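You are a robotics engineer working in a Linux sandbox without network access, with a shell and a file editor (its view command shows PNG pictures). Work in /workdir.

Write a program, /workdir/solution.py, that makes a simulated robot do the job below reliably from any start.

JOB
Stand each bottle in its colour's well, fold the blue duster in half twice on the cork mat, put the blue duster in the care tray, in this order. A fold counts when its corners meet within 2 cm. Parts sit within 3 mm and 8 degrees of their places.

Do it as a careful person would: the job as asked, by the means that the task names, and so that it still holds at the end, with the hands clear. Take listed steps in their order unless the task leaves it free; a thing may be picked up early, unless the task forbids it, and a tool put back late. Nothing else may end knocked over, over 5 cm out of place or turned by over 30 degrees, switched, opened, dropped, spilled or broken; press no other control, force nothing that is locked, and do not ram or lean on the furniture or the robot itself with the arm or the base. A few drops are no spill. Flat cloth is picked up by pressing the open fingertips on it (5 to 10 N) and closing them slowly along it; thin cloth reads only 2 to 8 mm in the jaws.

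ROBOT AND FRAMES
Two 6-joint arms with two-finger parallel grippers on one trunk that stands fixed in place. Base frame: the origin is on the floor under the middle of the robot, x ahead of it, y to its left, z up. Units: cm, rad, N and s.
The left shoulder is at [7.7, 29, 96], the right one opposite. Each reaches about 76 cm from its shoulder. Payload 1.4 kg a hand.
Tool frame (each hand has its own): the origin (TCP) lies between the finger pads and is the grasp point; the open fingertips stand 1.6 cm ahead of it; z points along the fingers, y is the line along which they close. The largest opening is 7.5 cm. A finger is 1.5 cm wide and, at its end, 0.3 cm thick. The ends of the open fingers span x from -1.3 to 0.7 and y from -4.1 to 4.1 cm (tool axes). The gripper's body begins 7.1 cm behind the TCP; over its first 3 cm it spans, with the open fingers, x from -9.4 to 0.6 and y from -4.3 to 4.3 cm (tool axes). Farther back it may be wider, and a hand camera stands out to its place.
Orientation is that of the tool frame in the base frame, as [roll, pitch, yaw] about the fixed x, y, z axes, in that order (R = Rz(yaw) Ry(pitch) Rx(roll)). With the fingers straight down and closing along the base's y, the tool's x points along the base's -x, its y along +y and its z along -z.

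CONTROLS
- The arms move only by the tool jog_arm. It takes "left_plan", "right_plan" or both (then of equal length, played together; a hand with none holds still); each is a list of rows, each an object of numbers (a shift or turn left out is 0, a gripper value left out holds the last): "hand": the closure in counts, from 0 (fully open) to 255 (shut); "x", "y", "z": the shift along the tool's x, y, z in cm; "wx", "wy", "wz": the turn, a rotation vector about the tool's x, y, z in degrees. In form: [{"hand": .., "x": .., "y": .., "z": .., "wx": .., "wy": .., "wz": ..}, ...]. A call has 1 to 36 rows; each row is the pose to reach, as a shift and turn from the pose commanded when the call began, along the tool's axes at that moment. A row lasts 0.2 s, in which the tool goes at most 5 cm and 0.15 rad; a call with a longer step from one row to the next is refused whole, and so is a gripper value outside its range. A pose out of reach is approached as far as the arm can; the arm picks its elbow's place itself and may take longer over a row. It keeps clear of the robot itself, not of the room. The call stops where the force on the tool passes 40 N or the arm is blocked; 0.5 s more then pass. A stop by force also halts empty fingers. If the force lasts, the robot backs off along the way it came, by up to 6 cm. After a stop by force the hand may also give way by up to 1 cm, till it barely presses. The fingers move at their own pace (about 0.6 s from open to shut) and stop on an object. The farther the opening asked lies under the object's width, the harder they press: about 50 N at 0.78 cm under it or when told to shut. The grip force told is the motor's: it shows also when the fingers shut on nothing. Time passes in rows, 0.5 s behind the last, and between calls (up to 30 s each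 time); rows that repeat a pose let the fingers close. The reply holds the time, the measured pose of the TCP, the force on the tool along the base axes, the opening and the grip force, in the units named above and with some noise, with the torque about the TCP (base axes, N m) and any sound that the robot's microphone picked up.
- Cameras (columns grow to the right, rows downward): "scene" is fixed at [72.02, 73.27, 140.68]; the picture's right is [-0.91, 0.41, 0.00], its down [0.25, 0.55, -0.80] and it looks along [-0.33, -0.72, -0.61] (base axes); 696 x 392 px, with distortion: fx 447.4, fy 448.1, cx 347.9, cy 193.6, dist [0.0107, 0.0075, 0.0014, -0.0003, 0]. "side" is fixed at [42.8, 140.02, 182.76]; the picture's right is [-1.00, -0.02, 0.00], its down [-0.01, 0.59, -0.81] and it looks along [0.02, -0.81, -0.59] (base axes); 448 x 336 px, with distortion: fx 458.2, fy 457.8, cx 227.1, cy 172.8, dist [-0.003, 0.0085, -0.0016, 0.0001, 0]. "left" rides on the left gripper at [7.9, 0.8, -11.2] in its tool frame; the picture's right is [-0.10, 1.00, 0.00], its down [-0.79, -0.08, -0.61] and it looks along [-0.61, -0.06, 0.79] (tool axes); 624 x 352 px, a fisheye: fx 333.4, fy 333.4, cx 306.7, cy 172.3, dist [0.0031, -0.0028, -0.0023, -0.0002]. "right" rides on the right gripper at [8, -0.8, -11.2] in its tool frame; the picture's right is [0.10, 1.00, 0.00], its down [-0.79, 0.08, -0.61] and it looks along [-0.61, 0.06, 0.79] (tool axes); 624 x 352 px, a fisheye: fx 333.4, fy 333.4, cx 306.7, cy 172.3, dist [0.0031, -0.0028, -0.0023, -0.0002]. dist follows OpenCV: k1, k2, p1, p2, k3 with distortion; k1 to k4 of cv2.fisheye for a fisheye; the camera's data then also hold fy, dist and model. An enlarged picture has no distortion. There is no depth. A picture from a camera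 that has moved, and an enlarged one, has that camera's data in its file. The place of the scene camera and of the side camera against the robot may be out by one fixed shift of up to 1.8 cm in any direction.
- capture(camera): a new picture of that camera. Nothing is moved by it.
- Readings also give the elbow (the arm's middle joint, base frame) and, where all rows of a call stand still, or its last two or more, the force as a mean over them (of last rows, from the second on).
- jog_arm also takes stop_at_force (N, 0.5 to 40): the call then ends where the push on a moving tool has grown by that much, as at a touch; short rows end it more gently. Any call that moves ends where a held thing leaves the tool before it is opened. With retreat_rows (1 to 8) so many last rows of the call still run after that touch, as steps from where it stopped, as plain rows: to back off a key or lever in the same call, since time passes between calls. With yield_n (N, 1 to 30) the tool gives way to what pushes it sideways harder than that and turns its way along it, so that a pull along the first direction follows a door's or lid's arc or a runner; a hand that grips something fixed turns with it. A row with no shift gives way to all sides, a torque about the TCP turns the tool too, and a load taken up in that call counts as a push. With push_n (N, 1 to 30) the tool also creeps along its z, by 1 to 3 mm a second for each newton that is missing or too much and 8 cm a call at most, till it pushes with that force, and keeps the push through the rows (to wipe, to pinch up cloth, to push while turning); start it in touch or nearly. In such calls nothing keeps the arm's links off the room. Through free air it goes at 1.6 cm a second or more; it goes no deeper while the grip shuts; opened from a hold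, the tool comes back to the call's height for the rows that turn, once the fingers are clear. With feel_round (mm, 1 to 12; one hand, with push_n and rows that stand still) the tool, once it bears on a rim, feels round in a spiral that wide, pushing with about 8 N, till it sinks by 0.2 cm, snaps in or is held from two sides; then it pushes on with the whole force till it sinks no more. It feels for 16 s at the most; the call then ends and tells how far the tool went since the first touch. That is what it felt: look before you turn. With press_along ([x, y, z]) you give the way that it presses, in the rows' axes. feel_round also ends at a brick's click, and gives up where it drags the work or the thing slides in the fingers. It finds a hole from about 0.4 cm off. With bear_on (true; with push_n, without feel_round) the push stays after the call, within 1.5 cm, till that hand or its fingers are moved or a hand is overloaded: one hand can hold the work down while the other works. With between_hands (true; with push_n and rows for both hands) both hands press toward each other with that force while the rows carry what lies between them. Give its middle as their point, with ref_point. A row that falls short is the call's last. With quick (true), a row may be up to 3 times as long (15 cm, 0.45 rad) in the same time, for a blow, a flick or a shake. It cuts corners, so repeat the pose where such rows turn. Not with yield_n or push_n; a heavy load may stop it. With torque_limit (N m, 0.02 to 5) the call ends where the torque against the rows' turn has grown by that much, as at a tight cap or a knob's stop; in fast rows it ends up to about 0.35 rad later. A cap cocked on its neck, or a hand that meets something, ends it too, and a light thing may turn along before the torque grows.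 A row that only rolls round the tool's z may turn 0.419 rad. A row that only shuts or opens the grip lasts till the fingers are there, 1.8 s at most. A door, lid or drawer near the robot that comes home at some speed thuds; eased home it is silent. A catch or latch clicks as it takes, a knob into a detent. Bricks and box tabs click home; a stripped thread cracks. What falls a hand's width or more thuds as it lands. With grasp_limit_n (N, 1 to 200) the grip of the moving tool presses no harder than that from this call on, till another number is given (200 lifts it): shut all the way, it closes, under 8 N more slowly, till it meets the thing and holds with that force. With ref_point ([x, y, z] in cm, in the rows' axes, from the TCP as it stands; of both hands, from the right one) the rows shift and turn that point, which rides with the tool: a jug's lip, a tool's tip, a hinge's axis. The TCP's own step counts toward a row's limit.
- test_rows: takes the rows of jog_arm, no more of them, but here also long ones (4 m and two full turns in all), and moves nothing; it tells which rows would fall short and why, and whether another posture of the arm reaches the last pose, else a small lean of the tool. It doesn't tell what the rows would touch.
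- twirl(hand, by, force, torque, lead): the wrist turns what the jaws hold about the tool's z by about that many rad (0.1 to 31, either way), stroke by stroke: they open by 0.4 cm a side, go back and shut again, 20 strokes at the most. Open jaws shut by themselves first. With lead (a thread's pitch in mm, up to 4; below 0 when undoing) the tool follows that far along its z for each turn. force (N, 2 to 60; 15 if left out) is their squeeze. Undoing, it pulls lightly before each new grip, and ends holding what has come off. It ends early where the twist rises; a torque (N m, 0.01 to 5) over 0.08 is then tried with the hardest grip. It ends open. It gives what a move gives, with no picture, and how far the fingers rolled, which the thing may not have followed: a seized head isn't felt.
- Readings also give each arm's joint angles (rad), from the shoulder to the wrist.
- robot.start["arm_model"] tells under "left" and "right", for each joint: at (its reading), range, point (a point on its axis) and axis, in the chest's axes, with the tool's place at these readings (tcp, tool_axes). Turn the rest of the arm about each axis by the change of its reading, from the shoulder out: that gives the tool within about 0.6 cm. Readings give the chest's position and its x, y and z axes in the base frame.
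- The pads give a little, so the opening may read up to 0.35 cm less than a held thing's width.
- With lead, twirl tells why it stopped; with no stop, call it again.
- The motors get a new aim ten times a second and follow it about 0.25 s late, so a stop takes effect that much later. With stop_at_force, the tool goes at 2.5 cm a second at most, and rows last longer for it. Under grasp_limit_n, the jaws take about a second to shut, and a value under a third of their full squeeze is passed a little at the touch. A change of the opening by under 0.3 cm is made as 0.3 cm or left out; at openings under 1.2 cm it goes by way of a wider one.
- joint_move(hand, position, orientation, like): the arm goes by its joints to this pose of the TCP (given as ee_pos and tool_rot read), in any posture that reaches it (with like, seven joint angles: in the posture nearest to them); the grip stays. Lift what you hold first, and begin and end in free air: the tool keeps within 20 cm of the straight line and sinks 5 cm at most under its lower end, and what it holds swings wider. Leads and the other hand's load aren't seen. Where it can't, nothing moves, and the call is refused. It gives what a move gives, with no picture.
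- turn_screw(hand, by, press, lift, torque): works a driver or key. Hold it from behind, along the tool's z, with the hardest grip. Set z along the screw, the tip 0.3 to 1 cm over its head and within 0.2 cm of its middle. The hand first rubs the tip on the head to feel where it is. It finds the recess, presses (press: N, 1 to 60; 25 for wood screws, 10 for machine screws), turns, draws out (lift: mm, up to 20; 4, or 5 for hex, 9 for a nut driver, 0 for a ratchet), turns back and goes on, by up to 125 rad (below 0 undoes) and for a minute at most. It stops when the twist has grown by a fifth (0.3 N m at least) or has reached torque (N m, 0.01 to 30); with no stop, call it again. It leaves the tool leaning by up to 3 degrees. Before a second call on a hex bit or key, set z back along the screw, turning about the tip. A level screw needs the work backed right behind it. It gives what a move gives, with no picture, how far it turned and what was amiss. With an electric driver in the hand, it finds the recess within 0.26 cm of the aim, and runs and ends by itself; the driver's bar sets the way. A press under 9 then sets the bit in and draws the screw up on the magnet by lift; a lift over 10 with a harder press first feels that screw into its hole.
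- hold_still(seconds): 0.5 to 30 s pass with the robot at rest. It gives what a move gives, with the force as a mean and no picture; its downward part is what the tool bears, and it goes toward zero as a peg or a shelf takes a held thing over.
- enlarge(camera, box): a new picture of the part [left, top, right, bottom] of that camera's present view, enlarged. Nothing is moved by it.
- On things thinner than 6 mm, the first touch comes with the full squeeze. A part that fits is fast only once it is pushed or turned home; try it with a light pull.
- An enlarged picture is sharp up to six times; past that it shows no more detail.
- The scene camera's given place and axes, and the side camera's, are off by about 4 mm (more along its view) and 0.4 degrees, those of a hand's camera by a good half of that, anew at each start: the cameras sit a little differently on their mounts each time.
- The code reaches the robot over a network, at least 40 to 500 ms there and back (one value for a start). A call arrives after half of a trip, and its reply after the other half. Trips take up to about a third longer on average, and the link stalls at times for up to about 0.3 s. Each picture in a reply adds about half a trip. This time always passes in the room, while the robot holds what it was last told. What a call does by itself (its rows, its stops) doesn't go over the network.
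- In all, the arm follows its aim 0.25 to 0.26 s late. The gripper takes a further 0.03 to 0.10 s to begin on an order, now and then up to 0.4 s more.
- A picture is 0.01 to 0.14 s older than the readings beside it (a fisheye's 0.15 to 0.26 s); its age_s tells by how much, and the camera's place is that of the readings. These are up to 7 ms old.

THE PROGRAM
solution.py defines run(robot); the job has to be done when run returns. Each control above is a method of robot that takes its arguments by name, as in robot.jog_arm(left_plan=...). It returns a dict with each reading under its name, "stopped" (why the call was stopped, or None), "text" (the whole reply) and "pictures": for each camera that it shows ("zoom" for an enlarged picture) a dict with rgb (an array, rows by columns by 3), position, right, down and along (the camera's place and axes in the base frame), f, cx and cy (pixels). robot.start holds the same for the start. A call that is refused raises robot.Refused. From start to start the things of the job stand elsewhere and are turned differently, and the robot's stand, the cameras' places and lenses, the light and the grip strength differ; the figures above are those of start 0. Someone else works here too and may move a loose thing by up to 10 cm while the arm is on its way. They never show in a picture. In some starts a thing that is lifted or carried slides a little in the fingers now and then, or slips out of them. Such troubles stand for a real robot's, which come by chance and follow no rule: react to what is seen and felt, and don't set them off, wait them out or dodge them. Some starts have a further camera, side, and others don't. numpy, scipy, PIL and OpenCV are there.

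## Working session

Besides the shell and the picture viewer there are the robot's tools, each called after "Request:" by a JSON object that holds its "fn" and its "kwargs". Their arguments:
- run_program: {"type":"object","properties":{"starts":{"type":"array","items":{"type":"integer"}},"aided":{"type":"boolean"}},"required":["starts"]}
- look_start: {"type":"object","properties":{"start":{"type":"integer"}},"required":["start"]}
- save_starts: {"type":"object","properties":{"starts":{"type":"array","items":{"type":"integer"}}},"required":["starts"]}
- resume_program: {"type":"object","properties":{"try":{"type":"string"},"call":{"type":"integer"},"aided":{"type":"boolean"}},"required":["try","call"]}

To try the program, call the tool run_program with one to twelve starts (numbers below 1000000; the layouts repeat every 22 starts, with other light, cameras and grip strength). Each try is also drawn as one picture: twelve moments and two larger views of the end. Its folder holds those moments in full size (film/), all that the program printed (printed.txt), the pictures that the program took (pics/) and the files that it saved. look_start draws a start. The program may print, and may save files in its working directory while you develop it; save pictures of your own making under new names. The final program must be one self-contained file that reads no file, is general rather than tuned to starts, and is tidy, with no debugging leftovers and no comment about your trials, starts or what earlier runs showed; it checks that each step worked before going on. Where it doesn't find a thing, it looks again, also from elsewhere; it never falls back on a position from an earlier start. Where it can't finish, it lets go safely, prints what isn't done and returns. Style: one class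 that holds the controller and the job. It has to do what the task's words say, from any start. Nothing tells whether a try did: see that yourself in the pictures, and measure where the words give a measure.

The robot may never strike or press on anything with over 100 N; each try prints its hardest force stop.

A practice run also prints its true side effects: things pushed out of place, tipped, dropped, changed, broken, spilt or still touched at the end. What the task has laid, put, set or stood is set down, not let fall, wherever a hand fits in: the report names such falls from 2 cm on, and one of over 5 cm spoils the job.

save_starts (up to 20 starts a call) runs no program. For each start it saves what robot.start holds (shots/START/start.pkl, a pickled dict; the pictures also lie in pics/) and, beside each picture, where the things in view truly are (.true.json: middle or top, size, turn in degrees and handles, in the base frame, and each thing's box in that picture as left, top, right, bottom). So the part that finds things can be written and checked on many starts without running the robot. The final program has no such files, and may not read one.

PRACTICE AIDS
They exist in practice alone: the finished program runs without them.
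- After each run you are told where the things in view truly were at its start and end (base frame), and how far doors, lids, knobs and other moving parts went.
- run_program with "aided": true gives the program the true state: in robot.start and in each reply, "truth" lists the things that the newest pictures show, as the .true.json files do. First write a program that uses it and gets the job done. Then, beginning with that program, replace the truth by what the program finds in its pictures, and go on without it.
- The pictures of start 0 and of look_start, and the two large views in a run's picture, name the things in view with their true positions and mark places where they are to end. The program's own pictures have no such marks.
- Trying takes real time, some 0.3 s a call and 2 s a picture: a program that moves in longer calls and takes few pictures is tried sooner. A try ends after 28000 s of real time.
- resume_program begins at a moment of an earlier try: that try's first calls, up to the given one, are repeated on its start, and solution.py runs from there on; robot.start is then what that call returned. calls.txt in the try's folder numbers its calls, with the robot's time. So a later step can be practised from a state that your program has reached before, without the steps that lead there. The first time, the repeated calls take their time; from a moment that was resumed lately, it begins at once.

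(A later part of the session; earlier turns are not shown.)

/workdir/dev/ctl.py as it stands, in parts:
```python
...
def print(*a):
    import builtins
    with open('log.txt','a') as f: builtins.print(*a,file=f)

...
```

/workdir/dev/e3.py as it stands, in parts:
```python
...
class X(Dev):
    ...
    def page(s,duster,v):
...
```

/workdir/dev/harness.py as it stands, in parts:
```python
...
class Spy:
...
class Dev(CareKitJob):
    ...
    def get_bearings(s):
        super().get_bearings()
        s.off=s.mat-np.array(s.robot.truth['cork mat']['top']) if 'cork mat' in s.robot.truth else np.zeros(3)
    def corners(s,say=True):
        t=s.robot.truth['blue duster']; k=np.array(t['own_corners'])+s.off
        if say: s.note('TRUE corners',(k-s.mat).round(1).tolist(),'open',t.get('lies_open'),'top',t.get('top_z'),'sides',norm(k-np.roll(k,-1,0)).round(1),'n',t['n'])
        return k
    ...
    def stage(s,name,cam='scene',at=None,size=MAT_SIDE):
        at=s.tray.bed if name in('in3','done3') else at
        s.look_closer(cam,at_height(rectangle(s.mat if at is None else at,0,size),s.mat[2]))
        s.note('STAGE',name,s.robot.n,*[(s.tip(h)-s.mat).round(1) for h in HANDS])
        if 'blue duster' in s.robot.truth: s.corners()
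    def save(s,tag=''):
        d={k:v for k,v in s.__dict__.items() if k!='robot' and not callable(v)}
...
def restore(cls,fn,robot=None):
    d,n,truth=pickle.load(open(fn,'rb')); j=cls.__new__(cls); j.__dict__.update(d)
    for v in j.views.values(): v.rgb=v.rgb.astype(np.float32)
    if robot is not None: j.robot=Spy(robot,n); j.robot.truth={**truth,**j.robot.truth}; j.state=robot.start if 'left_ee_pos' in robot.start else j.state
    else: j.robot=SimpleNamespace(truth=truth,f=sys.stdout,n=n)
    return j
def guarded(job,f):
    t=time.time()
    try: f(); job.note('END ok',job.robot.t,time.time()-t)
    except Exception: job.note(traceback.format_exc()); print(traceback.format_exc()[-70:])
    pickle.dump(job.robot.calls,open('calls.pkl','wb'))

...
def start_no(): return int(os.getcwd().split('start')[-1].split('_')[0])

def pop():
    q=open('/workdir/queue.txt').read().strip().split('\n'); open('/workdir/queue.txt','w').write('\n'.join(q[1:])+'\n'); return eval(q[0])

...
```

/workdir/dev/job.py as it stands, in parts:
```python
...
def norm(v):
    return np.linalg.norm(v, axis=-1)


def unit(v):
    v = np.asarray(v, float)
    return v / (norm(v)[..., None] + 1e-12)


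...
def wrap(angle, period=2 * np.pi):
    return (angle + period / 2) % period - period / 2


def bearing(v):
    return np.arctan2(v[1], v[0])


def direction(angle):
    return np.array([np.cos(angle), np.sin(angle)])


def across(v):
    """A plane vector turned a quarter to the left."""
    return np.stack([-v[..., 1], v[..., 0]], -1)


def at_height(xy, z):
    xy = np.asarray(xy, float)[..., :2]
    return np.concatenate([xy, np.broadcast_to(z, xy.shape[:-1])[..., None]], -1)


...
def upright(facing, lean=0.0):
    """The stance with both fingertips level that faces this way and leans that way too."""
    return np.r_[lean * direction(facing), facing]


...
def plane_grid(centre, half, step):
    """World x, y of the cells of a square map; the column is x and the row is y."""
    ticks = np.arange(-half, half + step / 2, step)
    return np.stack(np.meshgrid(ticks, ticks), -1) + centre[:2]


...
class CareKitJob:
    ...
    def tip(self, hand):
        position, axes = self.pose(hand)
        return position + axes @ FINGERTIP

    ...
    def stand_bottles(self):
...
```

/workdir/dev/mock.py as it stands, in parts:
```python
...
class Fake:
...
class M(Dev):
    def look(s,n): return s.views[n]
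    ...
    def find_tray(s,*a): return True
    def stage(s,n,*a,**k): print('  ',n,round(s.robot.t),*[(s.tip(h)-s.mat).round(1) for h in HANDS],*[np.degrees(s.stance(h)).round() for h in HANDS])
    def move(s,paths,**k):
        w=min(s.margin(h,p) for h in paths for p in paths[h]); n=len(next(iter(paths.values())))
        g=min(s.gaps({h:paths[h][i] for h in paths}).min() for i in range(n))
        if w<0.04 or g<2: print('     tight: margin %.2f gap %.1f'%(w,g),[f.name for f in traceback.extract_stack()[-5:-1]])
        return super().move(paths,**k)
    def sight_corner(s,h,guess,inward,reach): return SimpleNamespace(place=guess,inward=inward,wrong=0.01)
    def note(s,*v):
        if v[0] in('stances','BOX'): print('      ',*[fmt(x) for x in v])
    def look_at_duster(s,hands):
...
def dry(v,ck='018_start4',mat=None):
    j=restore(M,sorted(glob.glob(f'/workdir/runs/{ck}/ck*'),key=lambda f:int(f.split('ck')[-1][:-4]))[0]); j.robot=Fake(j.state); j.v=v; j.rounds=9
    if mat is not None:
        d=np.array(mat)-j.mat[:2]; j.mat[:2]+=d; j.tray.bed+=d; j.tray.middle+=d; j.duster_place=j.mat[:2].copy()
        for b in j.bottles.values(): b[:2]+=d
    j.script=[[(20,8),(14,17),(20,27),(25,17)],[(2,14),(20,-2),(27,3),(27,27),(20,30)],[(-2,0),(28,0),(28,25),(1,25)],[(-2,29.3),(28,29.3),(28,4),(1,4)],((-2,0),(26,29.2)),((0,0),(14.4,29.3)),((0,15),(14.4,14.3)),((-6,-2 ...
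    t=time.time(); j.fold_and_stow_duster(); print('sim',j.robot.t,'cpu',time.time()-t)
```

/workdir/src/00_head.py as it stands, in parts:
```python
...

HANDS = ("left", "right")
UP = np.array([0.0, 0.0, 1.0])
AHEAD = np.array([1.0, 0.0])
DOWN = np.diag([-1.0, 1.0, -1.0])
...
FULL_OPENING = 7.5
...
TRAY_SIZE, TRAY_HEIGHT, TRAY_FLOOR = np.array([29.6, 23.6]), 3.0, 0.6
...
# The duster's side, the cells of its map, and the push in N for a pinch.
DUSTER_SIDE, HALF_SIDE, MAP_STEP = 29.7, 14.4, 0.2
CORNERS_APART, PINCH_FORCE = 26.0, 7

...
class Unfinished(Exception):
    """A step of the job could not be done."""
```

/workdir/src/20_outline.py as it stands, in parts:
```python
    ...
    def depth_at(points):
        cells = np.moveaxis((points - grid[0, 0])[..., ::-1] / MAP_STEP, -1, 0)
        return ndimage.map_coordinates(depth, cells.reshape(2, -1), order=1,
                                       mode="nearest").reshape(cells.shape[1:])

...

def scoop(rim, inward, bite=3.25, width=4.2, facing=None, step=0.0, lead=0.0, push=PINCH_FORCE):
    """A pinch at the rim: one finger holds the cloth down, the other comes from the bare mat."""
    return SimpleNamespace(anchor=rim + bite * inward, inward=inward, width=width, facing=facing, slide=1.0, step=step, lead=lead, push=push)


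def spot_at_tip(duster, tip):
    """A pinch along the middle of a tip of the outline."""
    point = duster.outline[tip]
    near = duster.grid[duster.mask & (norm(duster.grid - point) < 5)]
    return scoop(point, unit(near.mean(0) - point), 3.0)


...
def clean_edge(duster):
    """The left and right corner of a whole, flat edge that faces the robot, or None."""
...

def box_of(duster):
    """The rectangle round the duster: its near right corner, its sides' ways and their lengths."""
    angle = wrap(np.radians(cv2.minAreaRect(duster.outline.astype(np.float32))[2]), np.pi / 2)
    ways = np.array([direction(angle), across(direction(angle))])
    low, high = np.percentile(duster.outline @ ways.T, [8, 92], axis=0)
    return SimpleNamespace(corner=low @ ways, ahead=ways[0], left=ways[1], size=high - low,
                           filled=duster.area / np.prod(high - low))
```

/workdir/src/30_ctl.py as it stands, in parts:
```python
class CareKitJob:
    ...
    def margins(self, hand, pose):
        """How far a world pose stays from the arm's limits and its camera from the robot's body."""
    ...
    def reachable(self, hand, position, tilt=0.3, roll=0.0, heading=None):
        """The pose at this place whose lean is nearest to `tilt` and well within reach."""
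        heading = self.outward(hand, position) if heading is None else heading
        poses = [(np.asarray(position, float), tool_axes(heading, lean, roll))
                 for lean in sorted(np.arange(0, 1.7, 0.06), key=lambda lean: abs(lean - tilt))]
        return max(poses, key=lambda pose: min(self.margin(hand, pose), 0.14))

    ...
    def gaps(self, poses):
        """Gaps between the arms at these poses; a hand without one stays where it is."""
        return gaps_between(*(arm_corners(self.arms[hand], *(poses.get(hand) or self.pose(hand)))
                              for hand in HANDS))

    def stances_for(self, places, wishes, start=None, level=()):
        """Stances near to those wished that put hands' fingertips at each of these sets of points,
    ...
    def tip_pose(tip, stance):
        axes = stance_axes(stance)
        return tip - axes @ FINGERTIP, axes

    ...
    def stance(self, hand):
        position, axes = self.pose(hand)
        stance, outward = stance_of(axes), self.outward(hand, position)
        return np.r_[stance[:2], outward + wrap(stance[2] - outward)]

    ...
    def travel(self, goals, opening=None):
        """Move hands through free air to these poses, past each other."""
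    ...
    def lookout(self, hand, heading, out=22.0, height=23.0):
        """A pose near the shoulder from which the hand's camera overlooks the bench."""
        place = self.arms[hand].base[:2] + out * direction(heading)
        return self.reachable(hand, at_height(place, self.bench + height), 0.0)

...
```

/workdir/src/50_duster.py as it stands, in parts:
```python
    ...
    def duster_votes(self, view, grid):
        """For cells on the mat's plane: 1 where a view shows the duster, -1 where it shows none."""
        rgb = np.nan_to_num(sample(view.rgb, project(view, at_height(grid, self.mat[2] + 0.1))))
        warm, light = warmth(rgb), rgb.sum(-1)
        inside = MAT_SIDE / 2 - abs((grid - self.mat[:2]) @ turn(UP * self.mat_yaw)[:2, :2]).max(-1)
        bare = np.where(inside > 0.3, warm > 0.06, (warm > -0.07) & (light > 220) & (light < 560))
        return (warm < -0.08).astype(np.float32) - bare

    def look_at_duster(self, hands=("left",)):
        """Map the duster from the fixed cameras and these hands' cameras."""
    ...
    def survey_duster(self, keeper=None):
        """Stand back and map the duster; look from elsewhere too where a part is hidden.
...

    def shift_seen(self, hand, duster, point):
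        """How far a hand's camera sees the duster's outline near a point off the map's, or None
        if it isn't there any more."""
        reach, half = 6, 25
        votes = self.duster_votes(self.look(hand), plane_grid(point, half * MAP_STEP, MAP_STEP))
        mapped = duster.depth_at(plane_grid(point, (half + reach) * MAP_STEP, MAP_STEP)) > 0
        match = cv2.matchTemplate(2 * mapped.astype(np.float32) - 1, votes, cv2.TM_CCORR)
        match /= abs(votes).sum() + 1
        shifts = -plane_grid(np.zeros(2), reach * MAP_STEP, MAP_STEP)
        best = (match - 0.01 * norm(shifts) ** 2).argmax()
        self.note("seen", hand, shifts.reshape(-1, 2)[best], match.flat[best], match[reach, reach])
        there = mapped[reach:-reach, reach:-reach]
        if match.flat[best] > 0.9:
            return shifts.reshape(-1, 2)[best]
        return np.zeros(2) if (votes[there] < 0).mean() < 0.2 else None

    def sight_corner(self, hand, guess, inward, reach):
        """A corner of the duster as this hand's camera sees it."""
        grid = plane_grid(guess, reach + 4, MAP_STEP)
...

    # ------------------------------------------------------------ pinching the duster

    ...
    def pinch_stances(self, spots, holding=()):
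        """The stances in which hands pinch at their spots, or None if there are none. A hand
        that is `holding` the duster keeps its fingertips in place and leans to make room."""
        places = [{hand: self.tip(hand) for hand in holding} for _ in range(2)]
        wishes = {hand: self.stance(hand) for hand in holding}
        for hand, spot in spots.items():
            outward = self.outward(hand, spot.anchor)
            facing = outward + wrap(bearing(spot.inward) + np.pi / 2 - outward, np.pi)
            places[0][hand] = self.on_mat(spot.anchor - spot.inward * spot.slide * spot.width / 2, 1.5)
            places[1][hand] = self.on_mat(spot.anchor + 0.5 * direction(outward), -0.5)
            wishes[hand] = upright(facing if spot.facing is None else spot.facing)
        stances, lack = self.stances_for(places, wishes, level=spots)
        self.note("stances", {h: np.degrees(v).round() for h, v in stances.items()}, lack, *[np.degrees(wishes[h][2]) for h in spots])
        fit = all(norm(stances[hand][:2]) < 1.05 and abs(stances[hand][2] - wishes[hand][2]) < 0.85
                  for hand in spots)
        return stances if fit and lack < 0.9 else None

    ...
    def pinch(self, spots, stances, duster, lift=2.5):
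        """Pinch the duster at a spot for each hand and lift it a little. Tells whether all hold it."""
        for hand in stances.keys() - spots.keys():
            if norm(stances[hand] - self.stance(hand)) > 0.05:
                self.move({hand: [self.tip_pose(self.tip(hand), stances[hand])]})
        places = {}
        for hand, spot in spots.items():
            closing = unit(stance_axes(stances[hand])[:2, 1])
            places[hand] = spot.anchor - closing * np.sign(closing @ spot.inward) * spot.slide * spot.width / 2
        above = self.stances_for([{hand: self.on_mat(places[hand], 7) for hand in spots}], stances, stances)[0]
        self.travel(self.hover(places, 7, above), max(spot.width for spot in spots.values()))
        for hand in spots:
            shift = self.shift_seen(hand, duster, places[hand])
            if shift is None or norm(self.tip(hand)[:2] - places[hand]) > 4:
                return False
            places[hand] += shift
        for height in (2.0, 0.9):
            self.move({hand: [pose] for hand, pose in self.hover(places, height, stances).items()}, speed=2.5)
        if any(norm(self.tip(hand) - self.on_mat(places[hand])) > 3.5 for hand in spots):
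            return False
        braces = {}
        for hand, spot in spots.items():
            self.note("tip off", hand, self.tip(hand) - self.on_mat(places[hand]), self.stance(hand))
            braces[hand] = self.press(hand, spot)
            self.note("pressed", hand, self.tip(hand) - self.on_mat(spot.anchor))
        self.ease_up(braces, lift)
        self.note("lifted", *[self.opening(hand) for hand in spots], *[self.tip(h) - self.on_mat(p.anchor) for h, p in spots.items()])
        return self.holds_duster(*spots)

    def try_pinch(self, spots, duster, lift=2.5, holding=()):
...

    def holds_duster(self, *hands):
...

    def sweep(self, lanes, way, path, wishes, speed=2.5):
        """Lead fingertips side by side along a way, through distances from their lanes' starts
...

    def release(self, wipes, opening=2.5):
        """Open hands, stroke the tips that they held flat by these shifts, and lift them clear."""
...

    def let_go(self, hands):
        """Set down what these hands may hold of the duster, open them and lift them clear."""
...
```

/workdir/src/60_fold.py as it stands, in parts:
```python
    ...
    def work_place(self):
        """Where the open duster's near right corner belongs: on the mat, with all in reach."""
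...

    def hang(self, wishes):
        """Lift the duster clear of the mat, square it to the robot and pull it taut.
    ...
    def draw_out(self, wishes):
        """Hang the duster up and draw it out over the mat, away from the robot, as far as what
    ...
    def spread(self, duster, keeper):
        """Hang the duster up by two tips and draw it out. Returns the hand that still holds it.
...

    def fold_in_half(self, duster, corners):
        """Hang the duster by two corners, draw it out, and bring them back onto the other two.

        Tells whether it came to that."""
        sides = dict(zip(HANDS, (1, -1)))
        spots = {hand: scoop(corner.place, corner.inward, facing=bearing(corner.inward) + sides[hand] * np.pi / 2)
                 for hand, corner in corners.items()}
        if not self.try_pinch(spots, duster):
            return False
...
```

View /tmp/s.png

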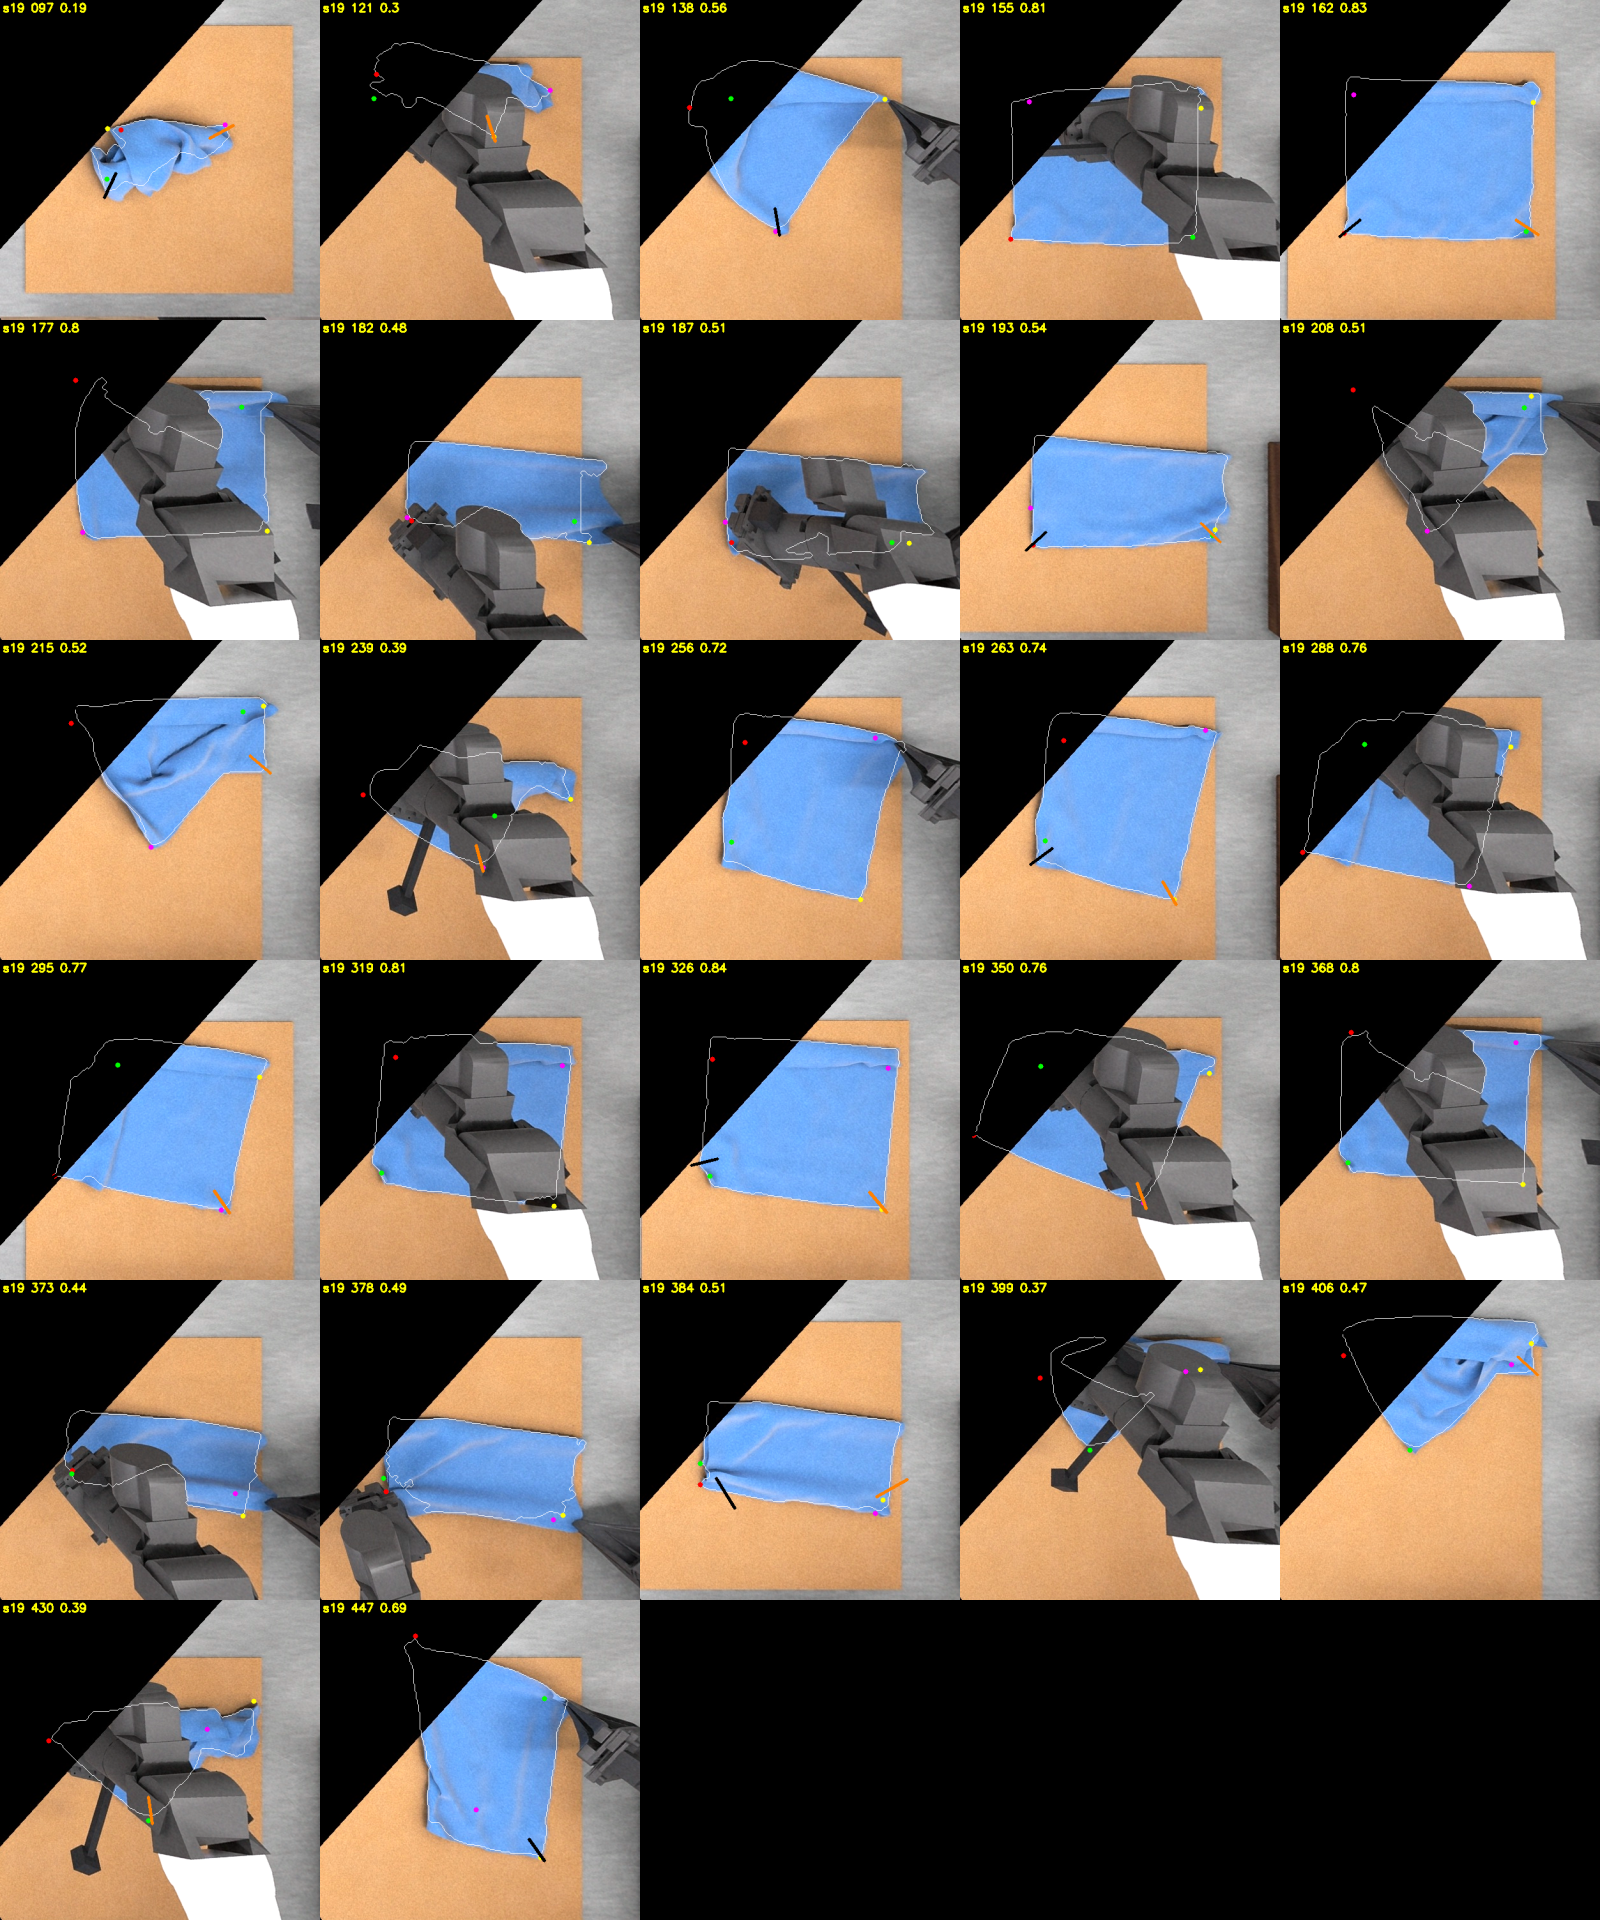

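```bash
cd /workdir; cp -r src /tmp/src_old; python3 - <<'E'
import re
p='src/20_outline.py'; s=open(p).read()
a=s.index('def scoop('); b=s.index('def spot_at_tip')
s=s[:a]+'''def scoop(rim, inward, bite=3.25, width=4.2, facing=None, layers=1):
    """A pinch at the rim: one finger holds the cloth down, the other comes from the bare mat.

    At the middle of an edge of several layers, that one is kept lower and starts early."""
    stack = layers > 1
    return SimpleNamespace(anchor=rim + bite * inward, inward=inward, width=width, facing=facing,
                           slide=1.0, step=0.15 * stack * (1 + layers / 2), lead=1.2 * stack,
                           push=PINCH_FORCE - 2 * stack, sight=10 if stack else 5)


def ridge(place, closing):
    """A pinch inside the outline: both fingers slide, and push up a ridge between them."""
    return SimpleNamespace(anchor=place, inward=closing, width=4.5, facing=None, slide=0.0, step=0.0,
                           lead=0.0, push=PINCH_FORCE, sight=17)


'''+s[b:]
a=s.index('def box_of(')
s=s[:a]+'''def box_of(duster):
    """The rectangle round the duster: its sides' ways and lengths, how well it is filled, and a
    function that gives its points by their shares of the way ahead and to the left."""
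    angle = wrap(np.radians(cv2.minAreaRect(duster.outline.astype(np.float32))[2]), np.pi / 2)
    ways = np.array([direction(angle), across(direction(angle))])
    low, high = np.percentile(duster.outline @ ways.T, [8, 92], axis=0)
    return SimpleNamespace(ahead=ways[0], left=ways[1], size=high - low,
                           filled=duster.area / np.prod(high - low),
                           at=lambda *shares: (low + shares * (high - low)) @ ways)


def folds_shown(box):
    """How many neat folds in half a box round the duster tells of, or None."""
    for folds, size in enumerate(([DUSTER_SIDE] * 2, [HALF_SIDE, DUSTER_SIDE], [HALF_SIDE] * 2)):
        if box.filled > 0.955 and (abs(box.size - size) < SIZE_TOLERANCE).all():
            return folds
    return None
'''
open(p,'w').write(s)

p='src/00_head.py'; s=open(p).read()
s=s.replace('''DUSTER_SIDE, HALF_SIDE, MAP_STEP = 29.7, 14.4, 0.2
CORNERS_APART, PINCH_FORCE = 26.0, 7''','''DUSTER_SIDE, HALF_SIDE, SIZE_TOLERANCE, MAP_STEP = 29.7, 14.7, 1.2, 0.2
PINCH_FORCE = 7''')
open(p,'w').write(s)

p='src/50_duster.py'; s=open(p).read()
a=s.index('    def shift_seen('); b=s.index('    # ------------------------------------------------------------ pinching')
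s=s[:a]+'''    def shift_seen(self, hand, duster, point, sight):
        """How far a hand's camera sees the duster's outline round a point off the map's, or None
        if it isn't there any more."""
        reach = 6
        votes = self.duster_votes(self.look(hand), plane_grid(point, sight, MAP_STEP))
        depth = duster.depth_at(plane_grid(point, sight + reach * MAP_STEP, MAP_STEP))
        match = cv2.matchTemplate(np.sign(depth).astype(np.float32), votes, cv2.TM_CCORR)
        depth = depth[reach:-reach, reach:-reach]
        misfit = (abs(votes).sum() - match) / 2 / (abs(votes[abs(depth) < 0.5]).sum() + 1)
        shifts = -plane_grid(np.zeros(2), reach * MAP_STEP, MAP_STEP)
        best = (misfit + 0.04 * norm(shifts) ** 2).argmin()
        self.note("seen", hand, shifts.reshape(-1, 2)[best], misfit.flat[best], misfit[reach, reach])
        if misfit.flat[best] < 0.45:
            return shifts.reshape(-1, 2)[best]
        crumpled = box_of(duster).filled < 0.95
        return np.zeros(2) if crumpled and (votes[depth > 0] < 0).mean() < 0.2 else None

'''+s[b:]
s=s.replace('''        for hand in spots:
            shift = self.shift_seen(hand, duster, places[hand])''','''        for hand, spot in spots.items():
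            shift = self.shift_seen(hand, duster, places[hand], spot.sight)''')
open(p,'w').write(s)

p='src/60_fold.py'; s=open(p).read()
a=s.index('    def fold_in_half(')
s=s[:a]+'''    def lay_flat(self, duster, corners):
        """Hang the duster by the two corners of a clean edge and draw it out."""
        sides = dict(zip(HANDS, (1, -1)))
        spots = {hand: scoop(corner.place, corner.inward, facing=bearing(corner.inward) + sides[hand] * np.pi / 2)
                 for hand, corner in corners.items()}
        if not self.try_pinch(spots, duster):
            return
        wishes = {hand: upright(side * 1.05) for hand, side in sides.items()}
        if self.v["back"]:
            span = self.hang(wishes) - 0.7
            if span > 20:
                right = self.work_place() + [0, (DUSTER_SIDE - span) / 2]
                lanes = {"left": right + [0, span], "right": right}
                leaning = {hand: wish + [0.7, 0, 0] for hand, wish in wishes.items()}
                self.sweep(lanes, AHEAD, [(28, 32)], leaning, 3.5)
                self.sweep(lanes, AHEAD, [(27, 27), (22, 20), (11, 10), (5, 4.5), (1.5, 2.5)], leaning, 3.5)
                self.stage("drawn")
                self.release(dict.fromkeys(HANDS, -2 * AHEAD), 3.0)
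                self.duster_place = self.work_place() + DUSTER_SIDE / 2
                return
        self.draw_out(wishes)
        self.stage("drawn")

    def fold_in_half(self, duster, box):
        """Pinch the flat duster at both ends of its middle line and lift that, so that the halves
        hang side by side; then lay them down toward the robot. Tells whether it came to that."""
        inset = 2 / DUSTER_SIDE
        if not self.try_pinch({"left": ridge(box.at(0.5, 1 - inset), box.ahead),
                               "right": ridge(box.at(0.5, inset), box.ahead)}, duster):
            return False
        self.stage("pinched1")
        span = norm(self.tip("left") - self.tip("right"))
        right = self.work_place() + [0, (DUSTER_SIDE - span) / 2]
        lanes = {"left": right + [0, span], "right": right}
        wishes = {hand: upright(np.pi / 2 * np.sign(self.stance(hand)[2] - bearing(box.ahead))) for hand in HANDS}
        self.sweep(lanes, AHEAD, [(16, 9), (17, 17.5)], wishes, 3)
        self.stage("hung1")
        self.sweep(lanes, AHEAD, [(15, 14), (10, 8), (5, 4), (1, 2.5)],
                   {hand: wish + [0.5, 0, 0] for hand, wish in wishes.items()}, 3)
        held = self.holds_duster(*HANDS)
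        self.release(dict.fromkeys(HANDS, -1.5 * AHEAD), 3.0)
        self.duster_place = self.work_place() + [HALF_SIDE / 2, DUSTER_SIDE / 2]
        return held

    def fold_strip(self, duster, box):
        """Take the halved duster by its right end and turn that over onto the left end, like a
        page. Tells whether it came to that."""
        facing, part = bearing(box.ahead), self.v["part"]
        if not self.try_pinch({"left": scoop(box.at(part, 0), box.left, 3.0, 4.5, facing, 2)}, duster, 1.5):
            return False
        self.stage("pinched2")
        lane = {"left": box.at(part, 1) + self.v["dx"] * box.ahead}
        for lean, path in ((0.2, [(21.5, 8), (17, 13)]), (0.9, [(12.5, 10.5), (8, 7.5), (self.v["short"], 4)])):
            self.sweep(lane, -box.left, path, {"left": np.r_[-lean * box.left, facing]})
        self.stage("placed2")
        held = self.holds_duster("left")
        self.release({"left": 4.5 * box.left}, 2.0)
        self.duster_place = box.at(0.5, 0.75)
        return held

    def smooth(self, hand, box, floor):
        """Stroke the folded duster toward its corners with the shut fingers. That draws the slack
        out of the outer layer, till the whole follows."""
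        corner, way = box.at(1, 1), unit(box.ahead + box.left)
        wishes = {hand: upright(bearing(way))}
        tips = [at_height(corner - back * way, floor + height) for back, height in self.v["stroke"]]
        stances = self.stances_for([{hand: tip} for tip in tips[1:-1]], wishes)[0]
        self.travel({hand: self.tip_pose(tips[0], stances[hand])}, 0)
        self.move({hand: [self.tip_pose(tips[1], stances[hand])]}, 2.0)
        self.move({hand: [self.tip_pose(tip, stances[hand]) for tip in tips[2:-1]]}, 1.0)
        self.note("EXP stroke tip", self.tip(hand) - tips[-2], np.degrees(stances[hand]))
        self.lead({hand: tips[-1:]}, stances, 2.0)

    def stow(self, duster, box):
        """Take the folded duster by its last crease and draw it over the rim into the tray.

        Tells whether it came to that."""
        spot = scoop(box.at(self.v["part3"], 0), box.left, self.v["bite3"], 5, bearing(box.ahead), 4)
        if not self.try_pinch({"right": spot}, duster, 1.5):
            return False
        self.stage("pinched3")
        self.sweep({"right": self.tip("right")[:2]}, -box.left, [(3, 3), (9, 6)], {"right": self.stance("right")})
        self.find_tray([self.look(name) for name in self.fixed])
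        ahead = direction(self.tray.yaw)
        way = -across(ahead)
        self.sweep({"right": self.tray.bed + (self.v["x3"] + (self.v["part3"] - 0.5) * HALF_SIDE) * ahead}, way,
                   [(-12, 6), (-7.5, 5), (-4, 3.5), (self.v["end3"], 2.4)], {"right": np.r_[-0.5 * way, self.tray.yaw]})
        held = self.holds_duster("right")
        self.duster_place = self.tray.bed
        self.stage("in3")
        self.release({"right": self.v["wipe3"] * way}, 3.0)
        return held

    def look_into_tray(self):
        self.travel({"right": self.reachable("right", at_height(self.tray.bed - [8, 0], self.bench + 22), 0.0)}, FULL_OPENING)
        return self.look_at_duster(["right"])

    def fold_and_stow_duster(self):
        folds, keeper, flips = 0, None, self.v["flips"]
        for _ in range(self.rounds):
            if not keeper:
                self.let_go(HANDS)
            duster = self.survey_duster(keeper)
            box = box_of(duster)
            shown = folds_shown(box)
            self.note("BOX", folds, keeper, shown, box.at(0, 0) - self.mat[:2], np.degrees(bearing(box.ahead)), box.size, box.filled)
            self.stage("survey%d" % folds, at=duster.middle, size=32)
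            if self.v.get("lax") and folds and (abs(box.size - [HALF_SIDE, [DUSTER_SIDE, HALF_SIDE][folds > 1]]) < 3).all():
                shown = min(folds, 2)
            if keeper and duster.area > 0.7 * DUSTER_SIDE ** 2:
                keeper = None
            elif folds == shown == 2:
                self.save()
                self.smooth("left", box, self.mat[2])
                folds = 3
            elif folds == 3 and shown == 2:
                self.save()
                if self.stow(duster, box):
                    for k in range(2):
                        box = box_of(self.look_into_tray())
                        self.note("BOX tray", k, box.at(0.5, 0.5) - self.tray.bed, np.degrees(bearing(box.ahead)), box.size, box.filled)
                        self.stage("tray%d" % k, at=self.tray.bed, size=26)
                        if k == 0:
                            self.save()
                            self.smooth("right", box, self.bench + TRAY_FLOOR)
                    return
            elif folds and shown == 1:
                self.save()
                folds = 1 + self.fold_strip(duster, box)
            elif shown == 0 and not (flips and clean_edge(duster)):
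                self.save()
                folds = int(self.fold_in_half(duster, box))
            elif not keeper and (corners := clean_edge(duster)):
                self.save()
                self.lay_flat(duster, corners)
                folds, flips = 0, 0
            else:
                folds, keeper = 0, self.spread(duster, keeper)
        raise Unfinished("the duster could not be folded and put in the tray")
'''
open(p,'w').write(s)

p='dev/harness.py'; s=open(p).read()
s=s.replace('''    for v in j.views.values(): v.rgb=v.rgb.astype(np.float32)
''','''    for v in j.views.values(): v.rgb=v.rgb.astype(np.float32)
    if not hasattr(j,'mounts'): j.mounts={h:(j.views[h].given[0]-j.views[h].tool[0])@j.views[h].tool[1] for h in HANDS}
''')
s=s.replace('''        if 'blue duster' in s.robot.truth: s.corners()
    def save''','''        if 'blue duster' in s.robot.truth: s.spread4(name)
    def spread4(s,tag):
        k=s.corners(False); iu=np.triu_indices(4,1); d=norm(k[:,None,:2]-k[None,:,:2]); d3=norm(k[:,None]-k[None])
        s.note('EXP',tag,(k-s.mat).round(1).tolist(),'d',np.sort(d[iu]).round(1),'3D',np.sort(d3[iu]).round(1)[[1,5]])
    def save''')
s=s.replace("at=s.tray.bed if name in('in3','done3') else at","at=s.tray.bed if name in('in3','done3') else at")
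open(p,'w').write(s)
E
sh dev/build.sh
cat > dev/b.py <<'E'
import sys; sys.path.insert(0,'/workdir/dev')
from harness import *
BASE=dict(back=0,flips=0,lax=1,part=.5,dx=.8,short=4.,part3=.5,bite3=3.2,x3=-2.,end3=6.5,wipe3=1.5,stroke=[(8,6),(7.5,1.2),(6,.3),(2.5,.2),(2.5,6)])
def variant(st):
    v=dict(BASE)
    v.update([{},dict(back=1),dict(back=1,flips=1)][st%3])
    if st//3%2: v.update(part=.65,dx=.5)
    return v
def run(robot):
    j=Dev(Spy(robot)); st=start_no(); j.rounds=16; j.v=variant(st); j.note('VARIANT',j.v)
    def f():
        j.get_bearings()
        try: j.stand_bottles()
        except Unfinished as e: j.note('BOTTLES',str(e)); return
        j.fold_and_stow_duster()
    guarded(j,f)
E
cat > dev/e4.py <<'E'
import sys; sys.path.insert(0,'/workdir/dev')
from harness import *
from b import BASE
class X(Dev):
    def seen(s,tag,tray=False):
        d=s.look_into_tray() if tray else s.survey_duster(); b=box_of(d)
        s.note('EXP box',b.at(.5,.5)-(s.tray.bed if tray else s.mat[:2]),np.degrees(bearing(b.ahead)),b.size,b.filled,folds_shown(b)); s.stage(tag,at=d.middle,size=24 if b.size.max()<20 else 34); s.save(); return d
    def flat(s,d): s.lay_flat(d,clean_edge(d)); s.let_go(HANDS); return s.seen('flat')
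    def f1(s,d): s.fold_in_half(d,box_of(d)); return s.seen('fold1')
    def f2(s,d): s.fold_strip(d,box_of(d)); return s.seen('fold2')
    def sm(s,d): s.smooth('left',box_of(d),s.mat[2]); return s.seen('smooth')
    def st(s,d): s.travel({'left':s.lookout('left',.3)}); s.stow(d,box_of(d)); return s.seen('stowed',True)
    def smt(s,d): s.smooth('right',box_of(d),s.bench+TRAY_FLOOR); return s.seen('smootht',True)
def run(robot):
    ck,what,v=pop(); j=restore(X,'/workdir/runs/'+ck,robot); j.v=dict(BASE,**v); j.note('EXP',what,v)
    def f():
        d=j.look_at_duster(['right' if what.startswith('smt') else 'left']); j.spread4('begin')
        for w in what.split(','): d=getattr(j,w)(d)
    guarded(j,f)
E
python3 - <<'E'
p='/workdir/dev/mock.py'; s=open(p).read()
s=s.replace("    def sight_corner(s,h,guess,inward,reach): return SimpleNamespace(place=guess,inward=inward,wrong=0.01)\n","")
s=s.replace("if v[0] in('stances','BOX')","if v[0] in('stances','EXP stroke tip')")
s=s.replace("def stage(s,n,*a,**k): print(","def stage(s,n,*a,**k): n.startswith(('surv','tray','pinch')) or print(")
a=s.index("    j.script=")
s=s[:a]+'''    tb=j.tray.bed-j.work_place()
    j.script=[((1,0),(24,29.4)),((0,0),(29.4,29.4)),((0,0),(14.6,29.4)),((0,14.7),(14.7,14.7)),((2,16.7),(14.7,14.7)),(tb-9.5,(14.7,14.7)),(tb-7.5,(14.7,14.7))]
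    t=time.time(); j.fold_and_stow_duster(); print('sim',round(j.robot.t),'cpu %.1f'%(time.time()-t))
if __name__=='__main__':
    from b import BASE
    for m in eval(sys.argv[1]): print('MAT',m); dry(dict(BASE,back=1),'053_start11',m)
'''
open(p,'w').write(s)
E
cd dev; python3 mock.py "[(58,22.5),(58,7.5),(48,7.5),(43,22.5),(43,12.5)]" 2>&1 | cut -c1-170
```

```text
MAT (58, 22.5)
       stances {left: [ 0.  0. 45.], right: [  0.   0. -45.]} 0.00 44.77 -45.00
   drawn 35 [-18.1   8.2   2.5] [-18.1 -18.    2.5] [40. -0. 60.] [ 40.  -0. -60.]
       stances {left: [ 0.  0. 90.], right: [ 2. 32. 86.]} 0.01 90.00 90.00
   hung1 63 [-2.6  7.8 17.5] [ -2.6 -17.6  17.5] [ 9. -3. 58.] [25. 19. 95.]
       stances {left: [0. 0. 0.]} 0.00 0.00
   placed2 91 [-11.6   5.7   4. ] [-30.3 -50.3  21.1] [  0. -52.  -0.] [0. 0. 6.]
Traceback (most recent call last):
  File "/workdir/dev/mock.py", line 47, in <module>
    for m in eval(sys.argv[1]): print('MAT',m); dry(dict(BASE,back=1),'053_start11',m)
                                                ~~~^^^^^^^^^^^^^^^^^^^^^^^^^^^^^^^^^^^
  File "/workdir/dev/mock.py", line 44, in dry
    t=time.time(); j.fold_and_stow_duster(); print('sim',round(j.robot.t),'cpu %.1f'%(time.time()-t))
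                   ~~~~~~~~~~~~~~~~~~~~~~^^
  File "/workdir/dev/job.py", line 1715, in fold_and_stow_duster
    self.smooth("left", box, self.mat[2])
    ~~~~~~~~~~~^^^^^^^^^^^^^^^^^^^^^^^^^^
  File "/workdir/dev/job.py", line 1670, in smooth
    self.move({hand: [self.tip_pose(tips[1], stances[hand])]}, 2.0)
    ~~~~~~~~~^^^^^^^^^^^^^^^^^^^^^^^^^^^^^^^^^^^^^^^^^^^^^^^^^^^^^^
TypeError: M.move() takes 2 positional arguments but 3 were given
```

```bash
cd /workdir; python3 - <<'E'
p='src/20_outline.py'; s=open(p).read()
s=s.replace('''def ridge(place, closing):
    """A pinch inside the outline: both fingers slide, and push up a ridge between them."""
    return SimpleNamespace(anchor=place, inward=closing, width=4.5, facing=None, slide=0.0, step=0.0,
                           lead=0.0, push=PINCH_FORCE, sight=17)''','''def ridge(place, facing):
    """A pinch inside the outline: both fingers slide, and push up a ridge between them."""
    return SimpleNamespace(anchor=place, inward=across(direction(facing)), width=4.5, facing=facing,
                           slide=0.0, step=0.0, lead=0.0, push=PINCH_FORCE, sight=17)''')
open(p,'w').write(s)
p='src/60_fold.py'; s=open(p).read()
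s=s.replace('''        inset = 2 / DUSTER_SIDE
        if not self.try_pinch({"left": ridge(box.at(0.5, 1 - inset), box.ahead),
                               "right": ridge(box.at(0.5, inset), box.ahead)}, duster):
''','''        if not self.try_pinch({hand: ridge(box.at(0.5, 0.5 + side * 0.43), bearing(-side * box.left))
                               for hand, side in SIDES.items()}, duster):
''')
s=s.replace('''{hand: upright(np.pi / 2 * np.sign(self.stance(hand)[2] - bearing(box.ahead))) for hand in HANDS}''','''{hand: upright(-side * np.pi / 2) for hand, side in SIDES.items()}''')
s=s.replace('''        sides = dict(zip(HANDS, (1, -1)))
''','').replace('sides[hand]','SIDES[hand]').replace('sides.items()','SIDES.items()')
open(p,'w').write(s)
p='src/00_head.py'; s=open(p).read()
s=s.replace('''HANDS = ("left", "right")
''','''HANDS = ("left", "right")
SIDES = {"left": 1, "right": -1}
''')
open(p,'w').write(s)
p='dev/mock.py'; s=open(p).read()
s=s.replace("def move(s,paths,**k)","def move(s,paths,*a,**k)").replace("super().move(paths,**k)","super().move(paths,*a,**k)")
open(p,'w').write(s)
E
sh dev/build.sh; cd dev; python3 mock.py "[(58,22.5),(58,7.5),(48,7.5),(43,22.5),(43,12.5)]" 2>&1 | cut -c1-170
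```

```text
MAT (58, 22.5)
       stances {left: [ 0.  0. 45.], right: [  0.   0. -45.]} 0.00 44.77 -45.00
   drawn 35 [-18.1   8.2   2.5] [-18.1 -18.    2.5] [40. -0. 60.] [ 40.  -0. -60.]
       stances {left: [  0.   0. -90.], right: [ 3. 32. 86.]} 0.01 -90.00 90.00
   hung1 61 [-2.6  7.7 17.5] [ -2.6 -17.5  17.5] [  9.   2. -60.] [25. 19. 95.]
       stances {left: [0. 0. 0.]} 0.00 0.00
   placed2 88 [-11.6   5.7   4. ] [-30.3 -50.3  21.1] [  0. -52.  -0.] [0. 0. 6.]
       EXP stroke tip [ 0. -0.  0.] [ 0.  0. 45.]
       stances {right: [42. 22. 27.]} 0.31 0.00
   in3 136 [-31.    4.7  27.4] [-10.4 -50.1   2.4] [10. -1. -8.] [-1. 29.  2.]
       EXP stroke tip [ 0.  0. -0.] [ 4.25  1.49 45.52]
sim 151 cpu 2.7
MAT (58, 7.5)
       stances {left: [ 0.  0. 45.], right: [  0.   0. -45.]} 0.00 44.77 -45.00
   drawn 34 [-18.1   8.2   2.5] [-18.1 -18.    2.5] [40. -0. 60.] [ 40.   0. -60.]
       stances {left: [ -0.  -0. -90.], right: [ 0.  4. 90.]} 0.00 -90.00 90.00
   hung1 60 [-2.6  7.7 17.5] [ -2.6 -17.5  17.5] [ 18.  -0. -53.] [19.  3. 68.]
       stances {left: [29. -1. -3.]} 0.01 0.00
   placed2 86 [-11.6   5.7   4. ] [-30.3 -35.3  21.1] [  0. -52.   0.] [0. 0. 6.]
       EXP stroke tip [-0. -0.  0.] [ 0.  0. 45.]
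       stances {right: [21.  0.  1.]} 0.01 0.00
   in3 135 [-29.1  10.8  27.4] [-10.4 -50.1   2.4] [  9.  -5. -27.] [ 1. 28.  3.]
       EXP stroke tip [ 0.  0. -0.] [ 4.25  1.49 45.52]
sim 151 cpu 2.7
MAT (48, 7.5)
       stances {left: [ 0.  0. 45.], right: [  0.   0. -45.]} 0.00 44.77 -45.00
   drawn 34 [-12.5   8.2   2.5] [-12.5 -18.    2.5] [40. -0. 60.] [ 40.   0. -60.]
       stances {left: [  0.  -0. -90.], right: [ 0.  0. 90.]} 0.00 -90.00 90.00
   hung1 61 [ 3.   7.7 17.5] [  3.  -17.5  17.5] [  9.  -1. -52.] [12.  2. 60.]
       stances {left: [20. -0. -1.]} 0.01 0.00
   placed2 87 [-5.9  5.7  4. ] [-20.3 -35.3  21.1] [ -0. -52.   0.] [0. 0. 6.]
       EXP stroke tip [-0. -0. -0.] [ 0.  0. 45.]
       stances {right: [12.  0.  0.]} 0.00 0.00
   in3 136 [-23.1  11.6  27.4] [-10.4 -50.1   2.4] [  9.  -5. -30.] [-1. 29.  2.]
       EXP stroke tip [ 0.  0. -0.] [ 4.25  1.49 45.52]
sim 152 cpu 2.3
MAT (43, 22.5)
       stances {left: [ 0.  0. 45.], right: [  0.   0. -45.]} 0.00 44.77 -45.00
   drawn 34 [-7.5  8.2  2.5] [ -7.5 -18.    2.5] [40. -0. 60.] [ 40.  -0. -60.]
       stances {left: [  0.   0. -90.], right: [ 0. 20. 89.]} 0.01 -90.00 90.00
   hung1 60 [ 8.   7.7 17.5] [  8.  -17.5  17.5] [  0.  -0. -90.] [19. 16. 93.]
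       stances {left: [0. 0. 0.]} 0.00 0.00
   placed2 86 [-0.9  5.7  4. ] [-15.3 -50.3  21.1] [  0. -52.  -0.] [0. 0. 6.]
       EXP stroke tip [ 0. -0. -0.] [ 0.  0. 45.]
       stances {right: [45. 12. 15.]} 0.05 0.00
   in3 134 [-17.1   4.5  27.4] [-10.4 -50.1   2.4] [10. -2. -8.] [-1. 29.  2.]
       EXP stroke tip [ 0.  0. -0.] [ 4.25  1.49 45.52]
sim 149 cpu 2.1
MAT (43, 12.5)
       stances {left: [ 0.  0. 45.], right: [  0.   0. -45.]} 0.00 44.77 -45.00
   drawn 34 [-7.5  8.2  2.5] [ -7.5 -18.    2.5] [40. -0. 60.] [ 40.   0. -60.]
       stances {left: [  0.  -0. -90.], right: [ 0.  0. 90.]} 0.00 -90.00 90.00
   hung1 60 [ 8.   7.7 17.5] [  8.  -17.5  17.5] [  2.  -0. -90.] [17.  6. 40.]
       stances {left: [ 8. -0.  0.]} 0.00 0.00
   placed2 87 [-0.9  5.7  4. ] [-15.3 -40.3  21.1] [  0. -52.   0.] [0. 0. 6.]
       EXP stroke tip [-0. -0. -0.] [ 0.  0. 45.]
       stances {right: [24.  1.  2.]} 0.01 0.00
   in3 135 [-18.5   9.5  27.4] [-10.4 -50.1   2.4] [  9.  -4. -23.] [-1. 29.  2.]
       EXP stroke tip [ 0.  0. -0.] [ 4.25  1.49 45.52]
sim 151 cpu 2.2
```

```bash
cd /workdir/dev; cat > /tmp/d1.py <<'E'
import sys; sys.path.insert(0,'/workdir/dev')
from mock import *
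j=restore(M,'/workdir/runs/053_start11/ck154.pkl'); j.robot=Fake(j.state)
for z in (0,9,17.5):
  for lean in (0,.3):
    P={h:j.tip_pose(np.array([51,y,j.mat[2]+z]),np.array([lean,0,f])) for h,y,f in (('left',15,-np.pi/2),('right',-10,np.pi/2))}
    print(z,lean,*[j.margins(h,P[h]).round(2) for h in HANDS],j.gaps(P).min().round(1))
print(j.arms['left'].range)
E
python3 /tmp/d1.py
```

```text
0 0 [2.58 0.96 1.   0.54 1.53 0.88 0.5  4.18 4.77] [2.52 0.88 0.84 0.44 1.52 0.98 0.32 4.09 4.77] 3.4
0 0.3 [2.53 1.2  1.49 1.09 1.4  0.91 1.36 3.69 4.29] [2.47 1.15 1.42 1.01 1.37 1.02 1.15 3.59 4.29] 2.8
9 0 [2.58 1.06 0.83 0.26 1.53 0.88 0.31 4.18 4.77] [2.52 0.95 0.61 0.14 1.52 0.98 0.13 4.09 4.77] 3.4
9 0.3 [2.53 1.37 1.43 0.83 1.4  0.91 1.17 3.69 4.29] [2.47 1.3  1.31 0.75 1.37 1.02 0.96 3.6  4.29] 2.8
17.5 0 [ 2.58  0.91  0.21 -0.21  1.53  0.88 -0.05  4.18  4.77] [ 2.53  0.9   0.21 -0.22  1.52  0.98 -0.22  4.1   4.78] 3.4
17.5 0.3 [2.53 1.44 1.2  0.53 1.4  0.91 0.78 3.69 4.29] [2.47 1.36 1.06 0.44 1.37 1.02 0.58 3.6  4.3 ] 2.8
[[-2.58  3.02]
 [-1.54  2.06]
 [ 0.03  3.05]
 [-1.54  1.54]
 [ 0.03  3.11]
 [-2.06  2.06]]
```

```bash
cd /workdir/dev; cat > /tmp/d1.py <<'E'
import sys; sys.path.insert(0,'/workdir/dev')
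from mock import *
import job
j=restore(M,'/workdir/runs/053_start11/ck154.pkl'); j.robot=Fake(j.state)
tips={h:np.array([51,y,j.mat[2]+17.5]) for h,y in (('left',15),('right',-10))}; w={h:upright(-s*np.pi/2) for h,s in SIDES.items()}
st=w
for k in range(4):
    t=time.time(); st,l=j.stances_for([tips],w,st); print(*[np.degrees(st[h]).round() for h in HANDS],round(l,2),round(time.time()-t,3))
ls=job.least_squares
def ls2(f,x,**k):
    r=ls(f,x,method='lm',x_scale=.3,ftol=1e-3,xtol=1e-3,max_nfev=200); print(r.nfev,r.cost); return r
job.least_squares=ls2
st=w
for k in range(2):
    t=time.time(); st,l=j.stances_for([tips],w,st); print(*[np.degrees(st[h]).round() for h in HANDS],round(l,2),round(time.time()-t,3))
E
python3 /tmp/d1.py
```

```text
[  9.  -1. -52.] [11.  3. 60.] 0.01 0.132
[  4.  -5. -87.] [ 5.  5. 93.] 0.0 0.038
[  4.  -5. -87.] [ 5.  5. 93.] 0.0 0.016
[  4.  -5. -87.] [ 5.  5. 93.] 0.0 0.01
71 0.11488297541192447
[  7.  -2. -70.] [ 9.  3. 75.] 0.0 0.319
4 0.11488297541192447
[  7.  -2. -70.] [ 9.  3. 75.] 0.0 0.014
```

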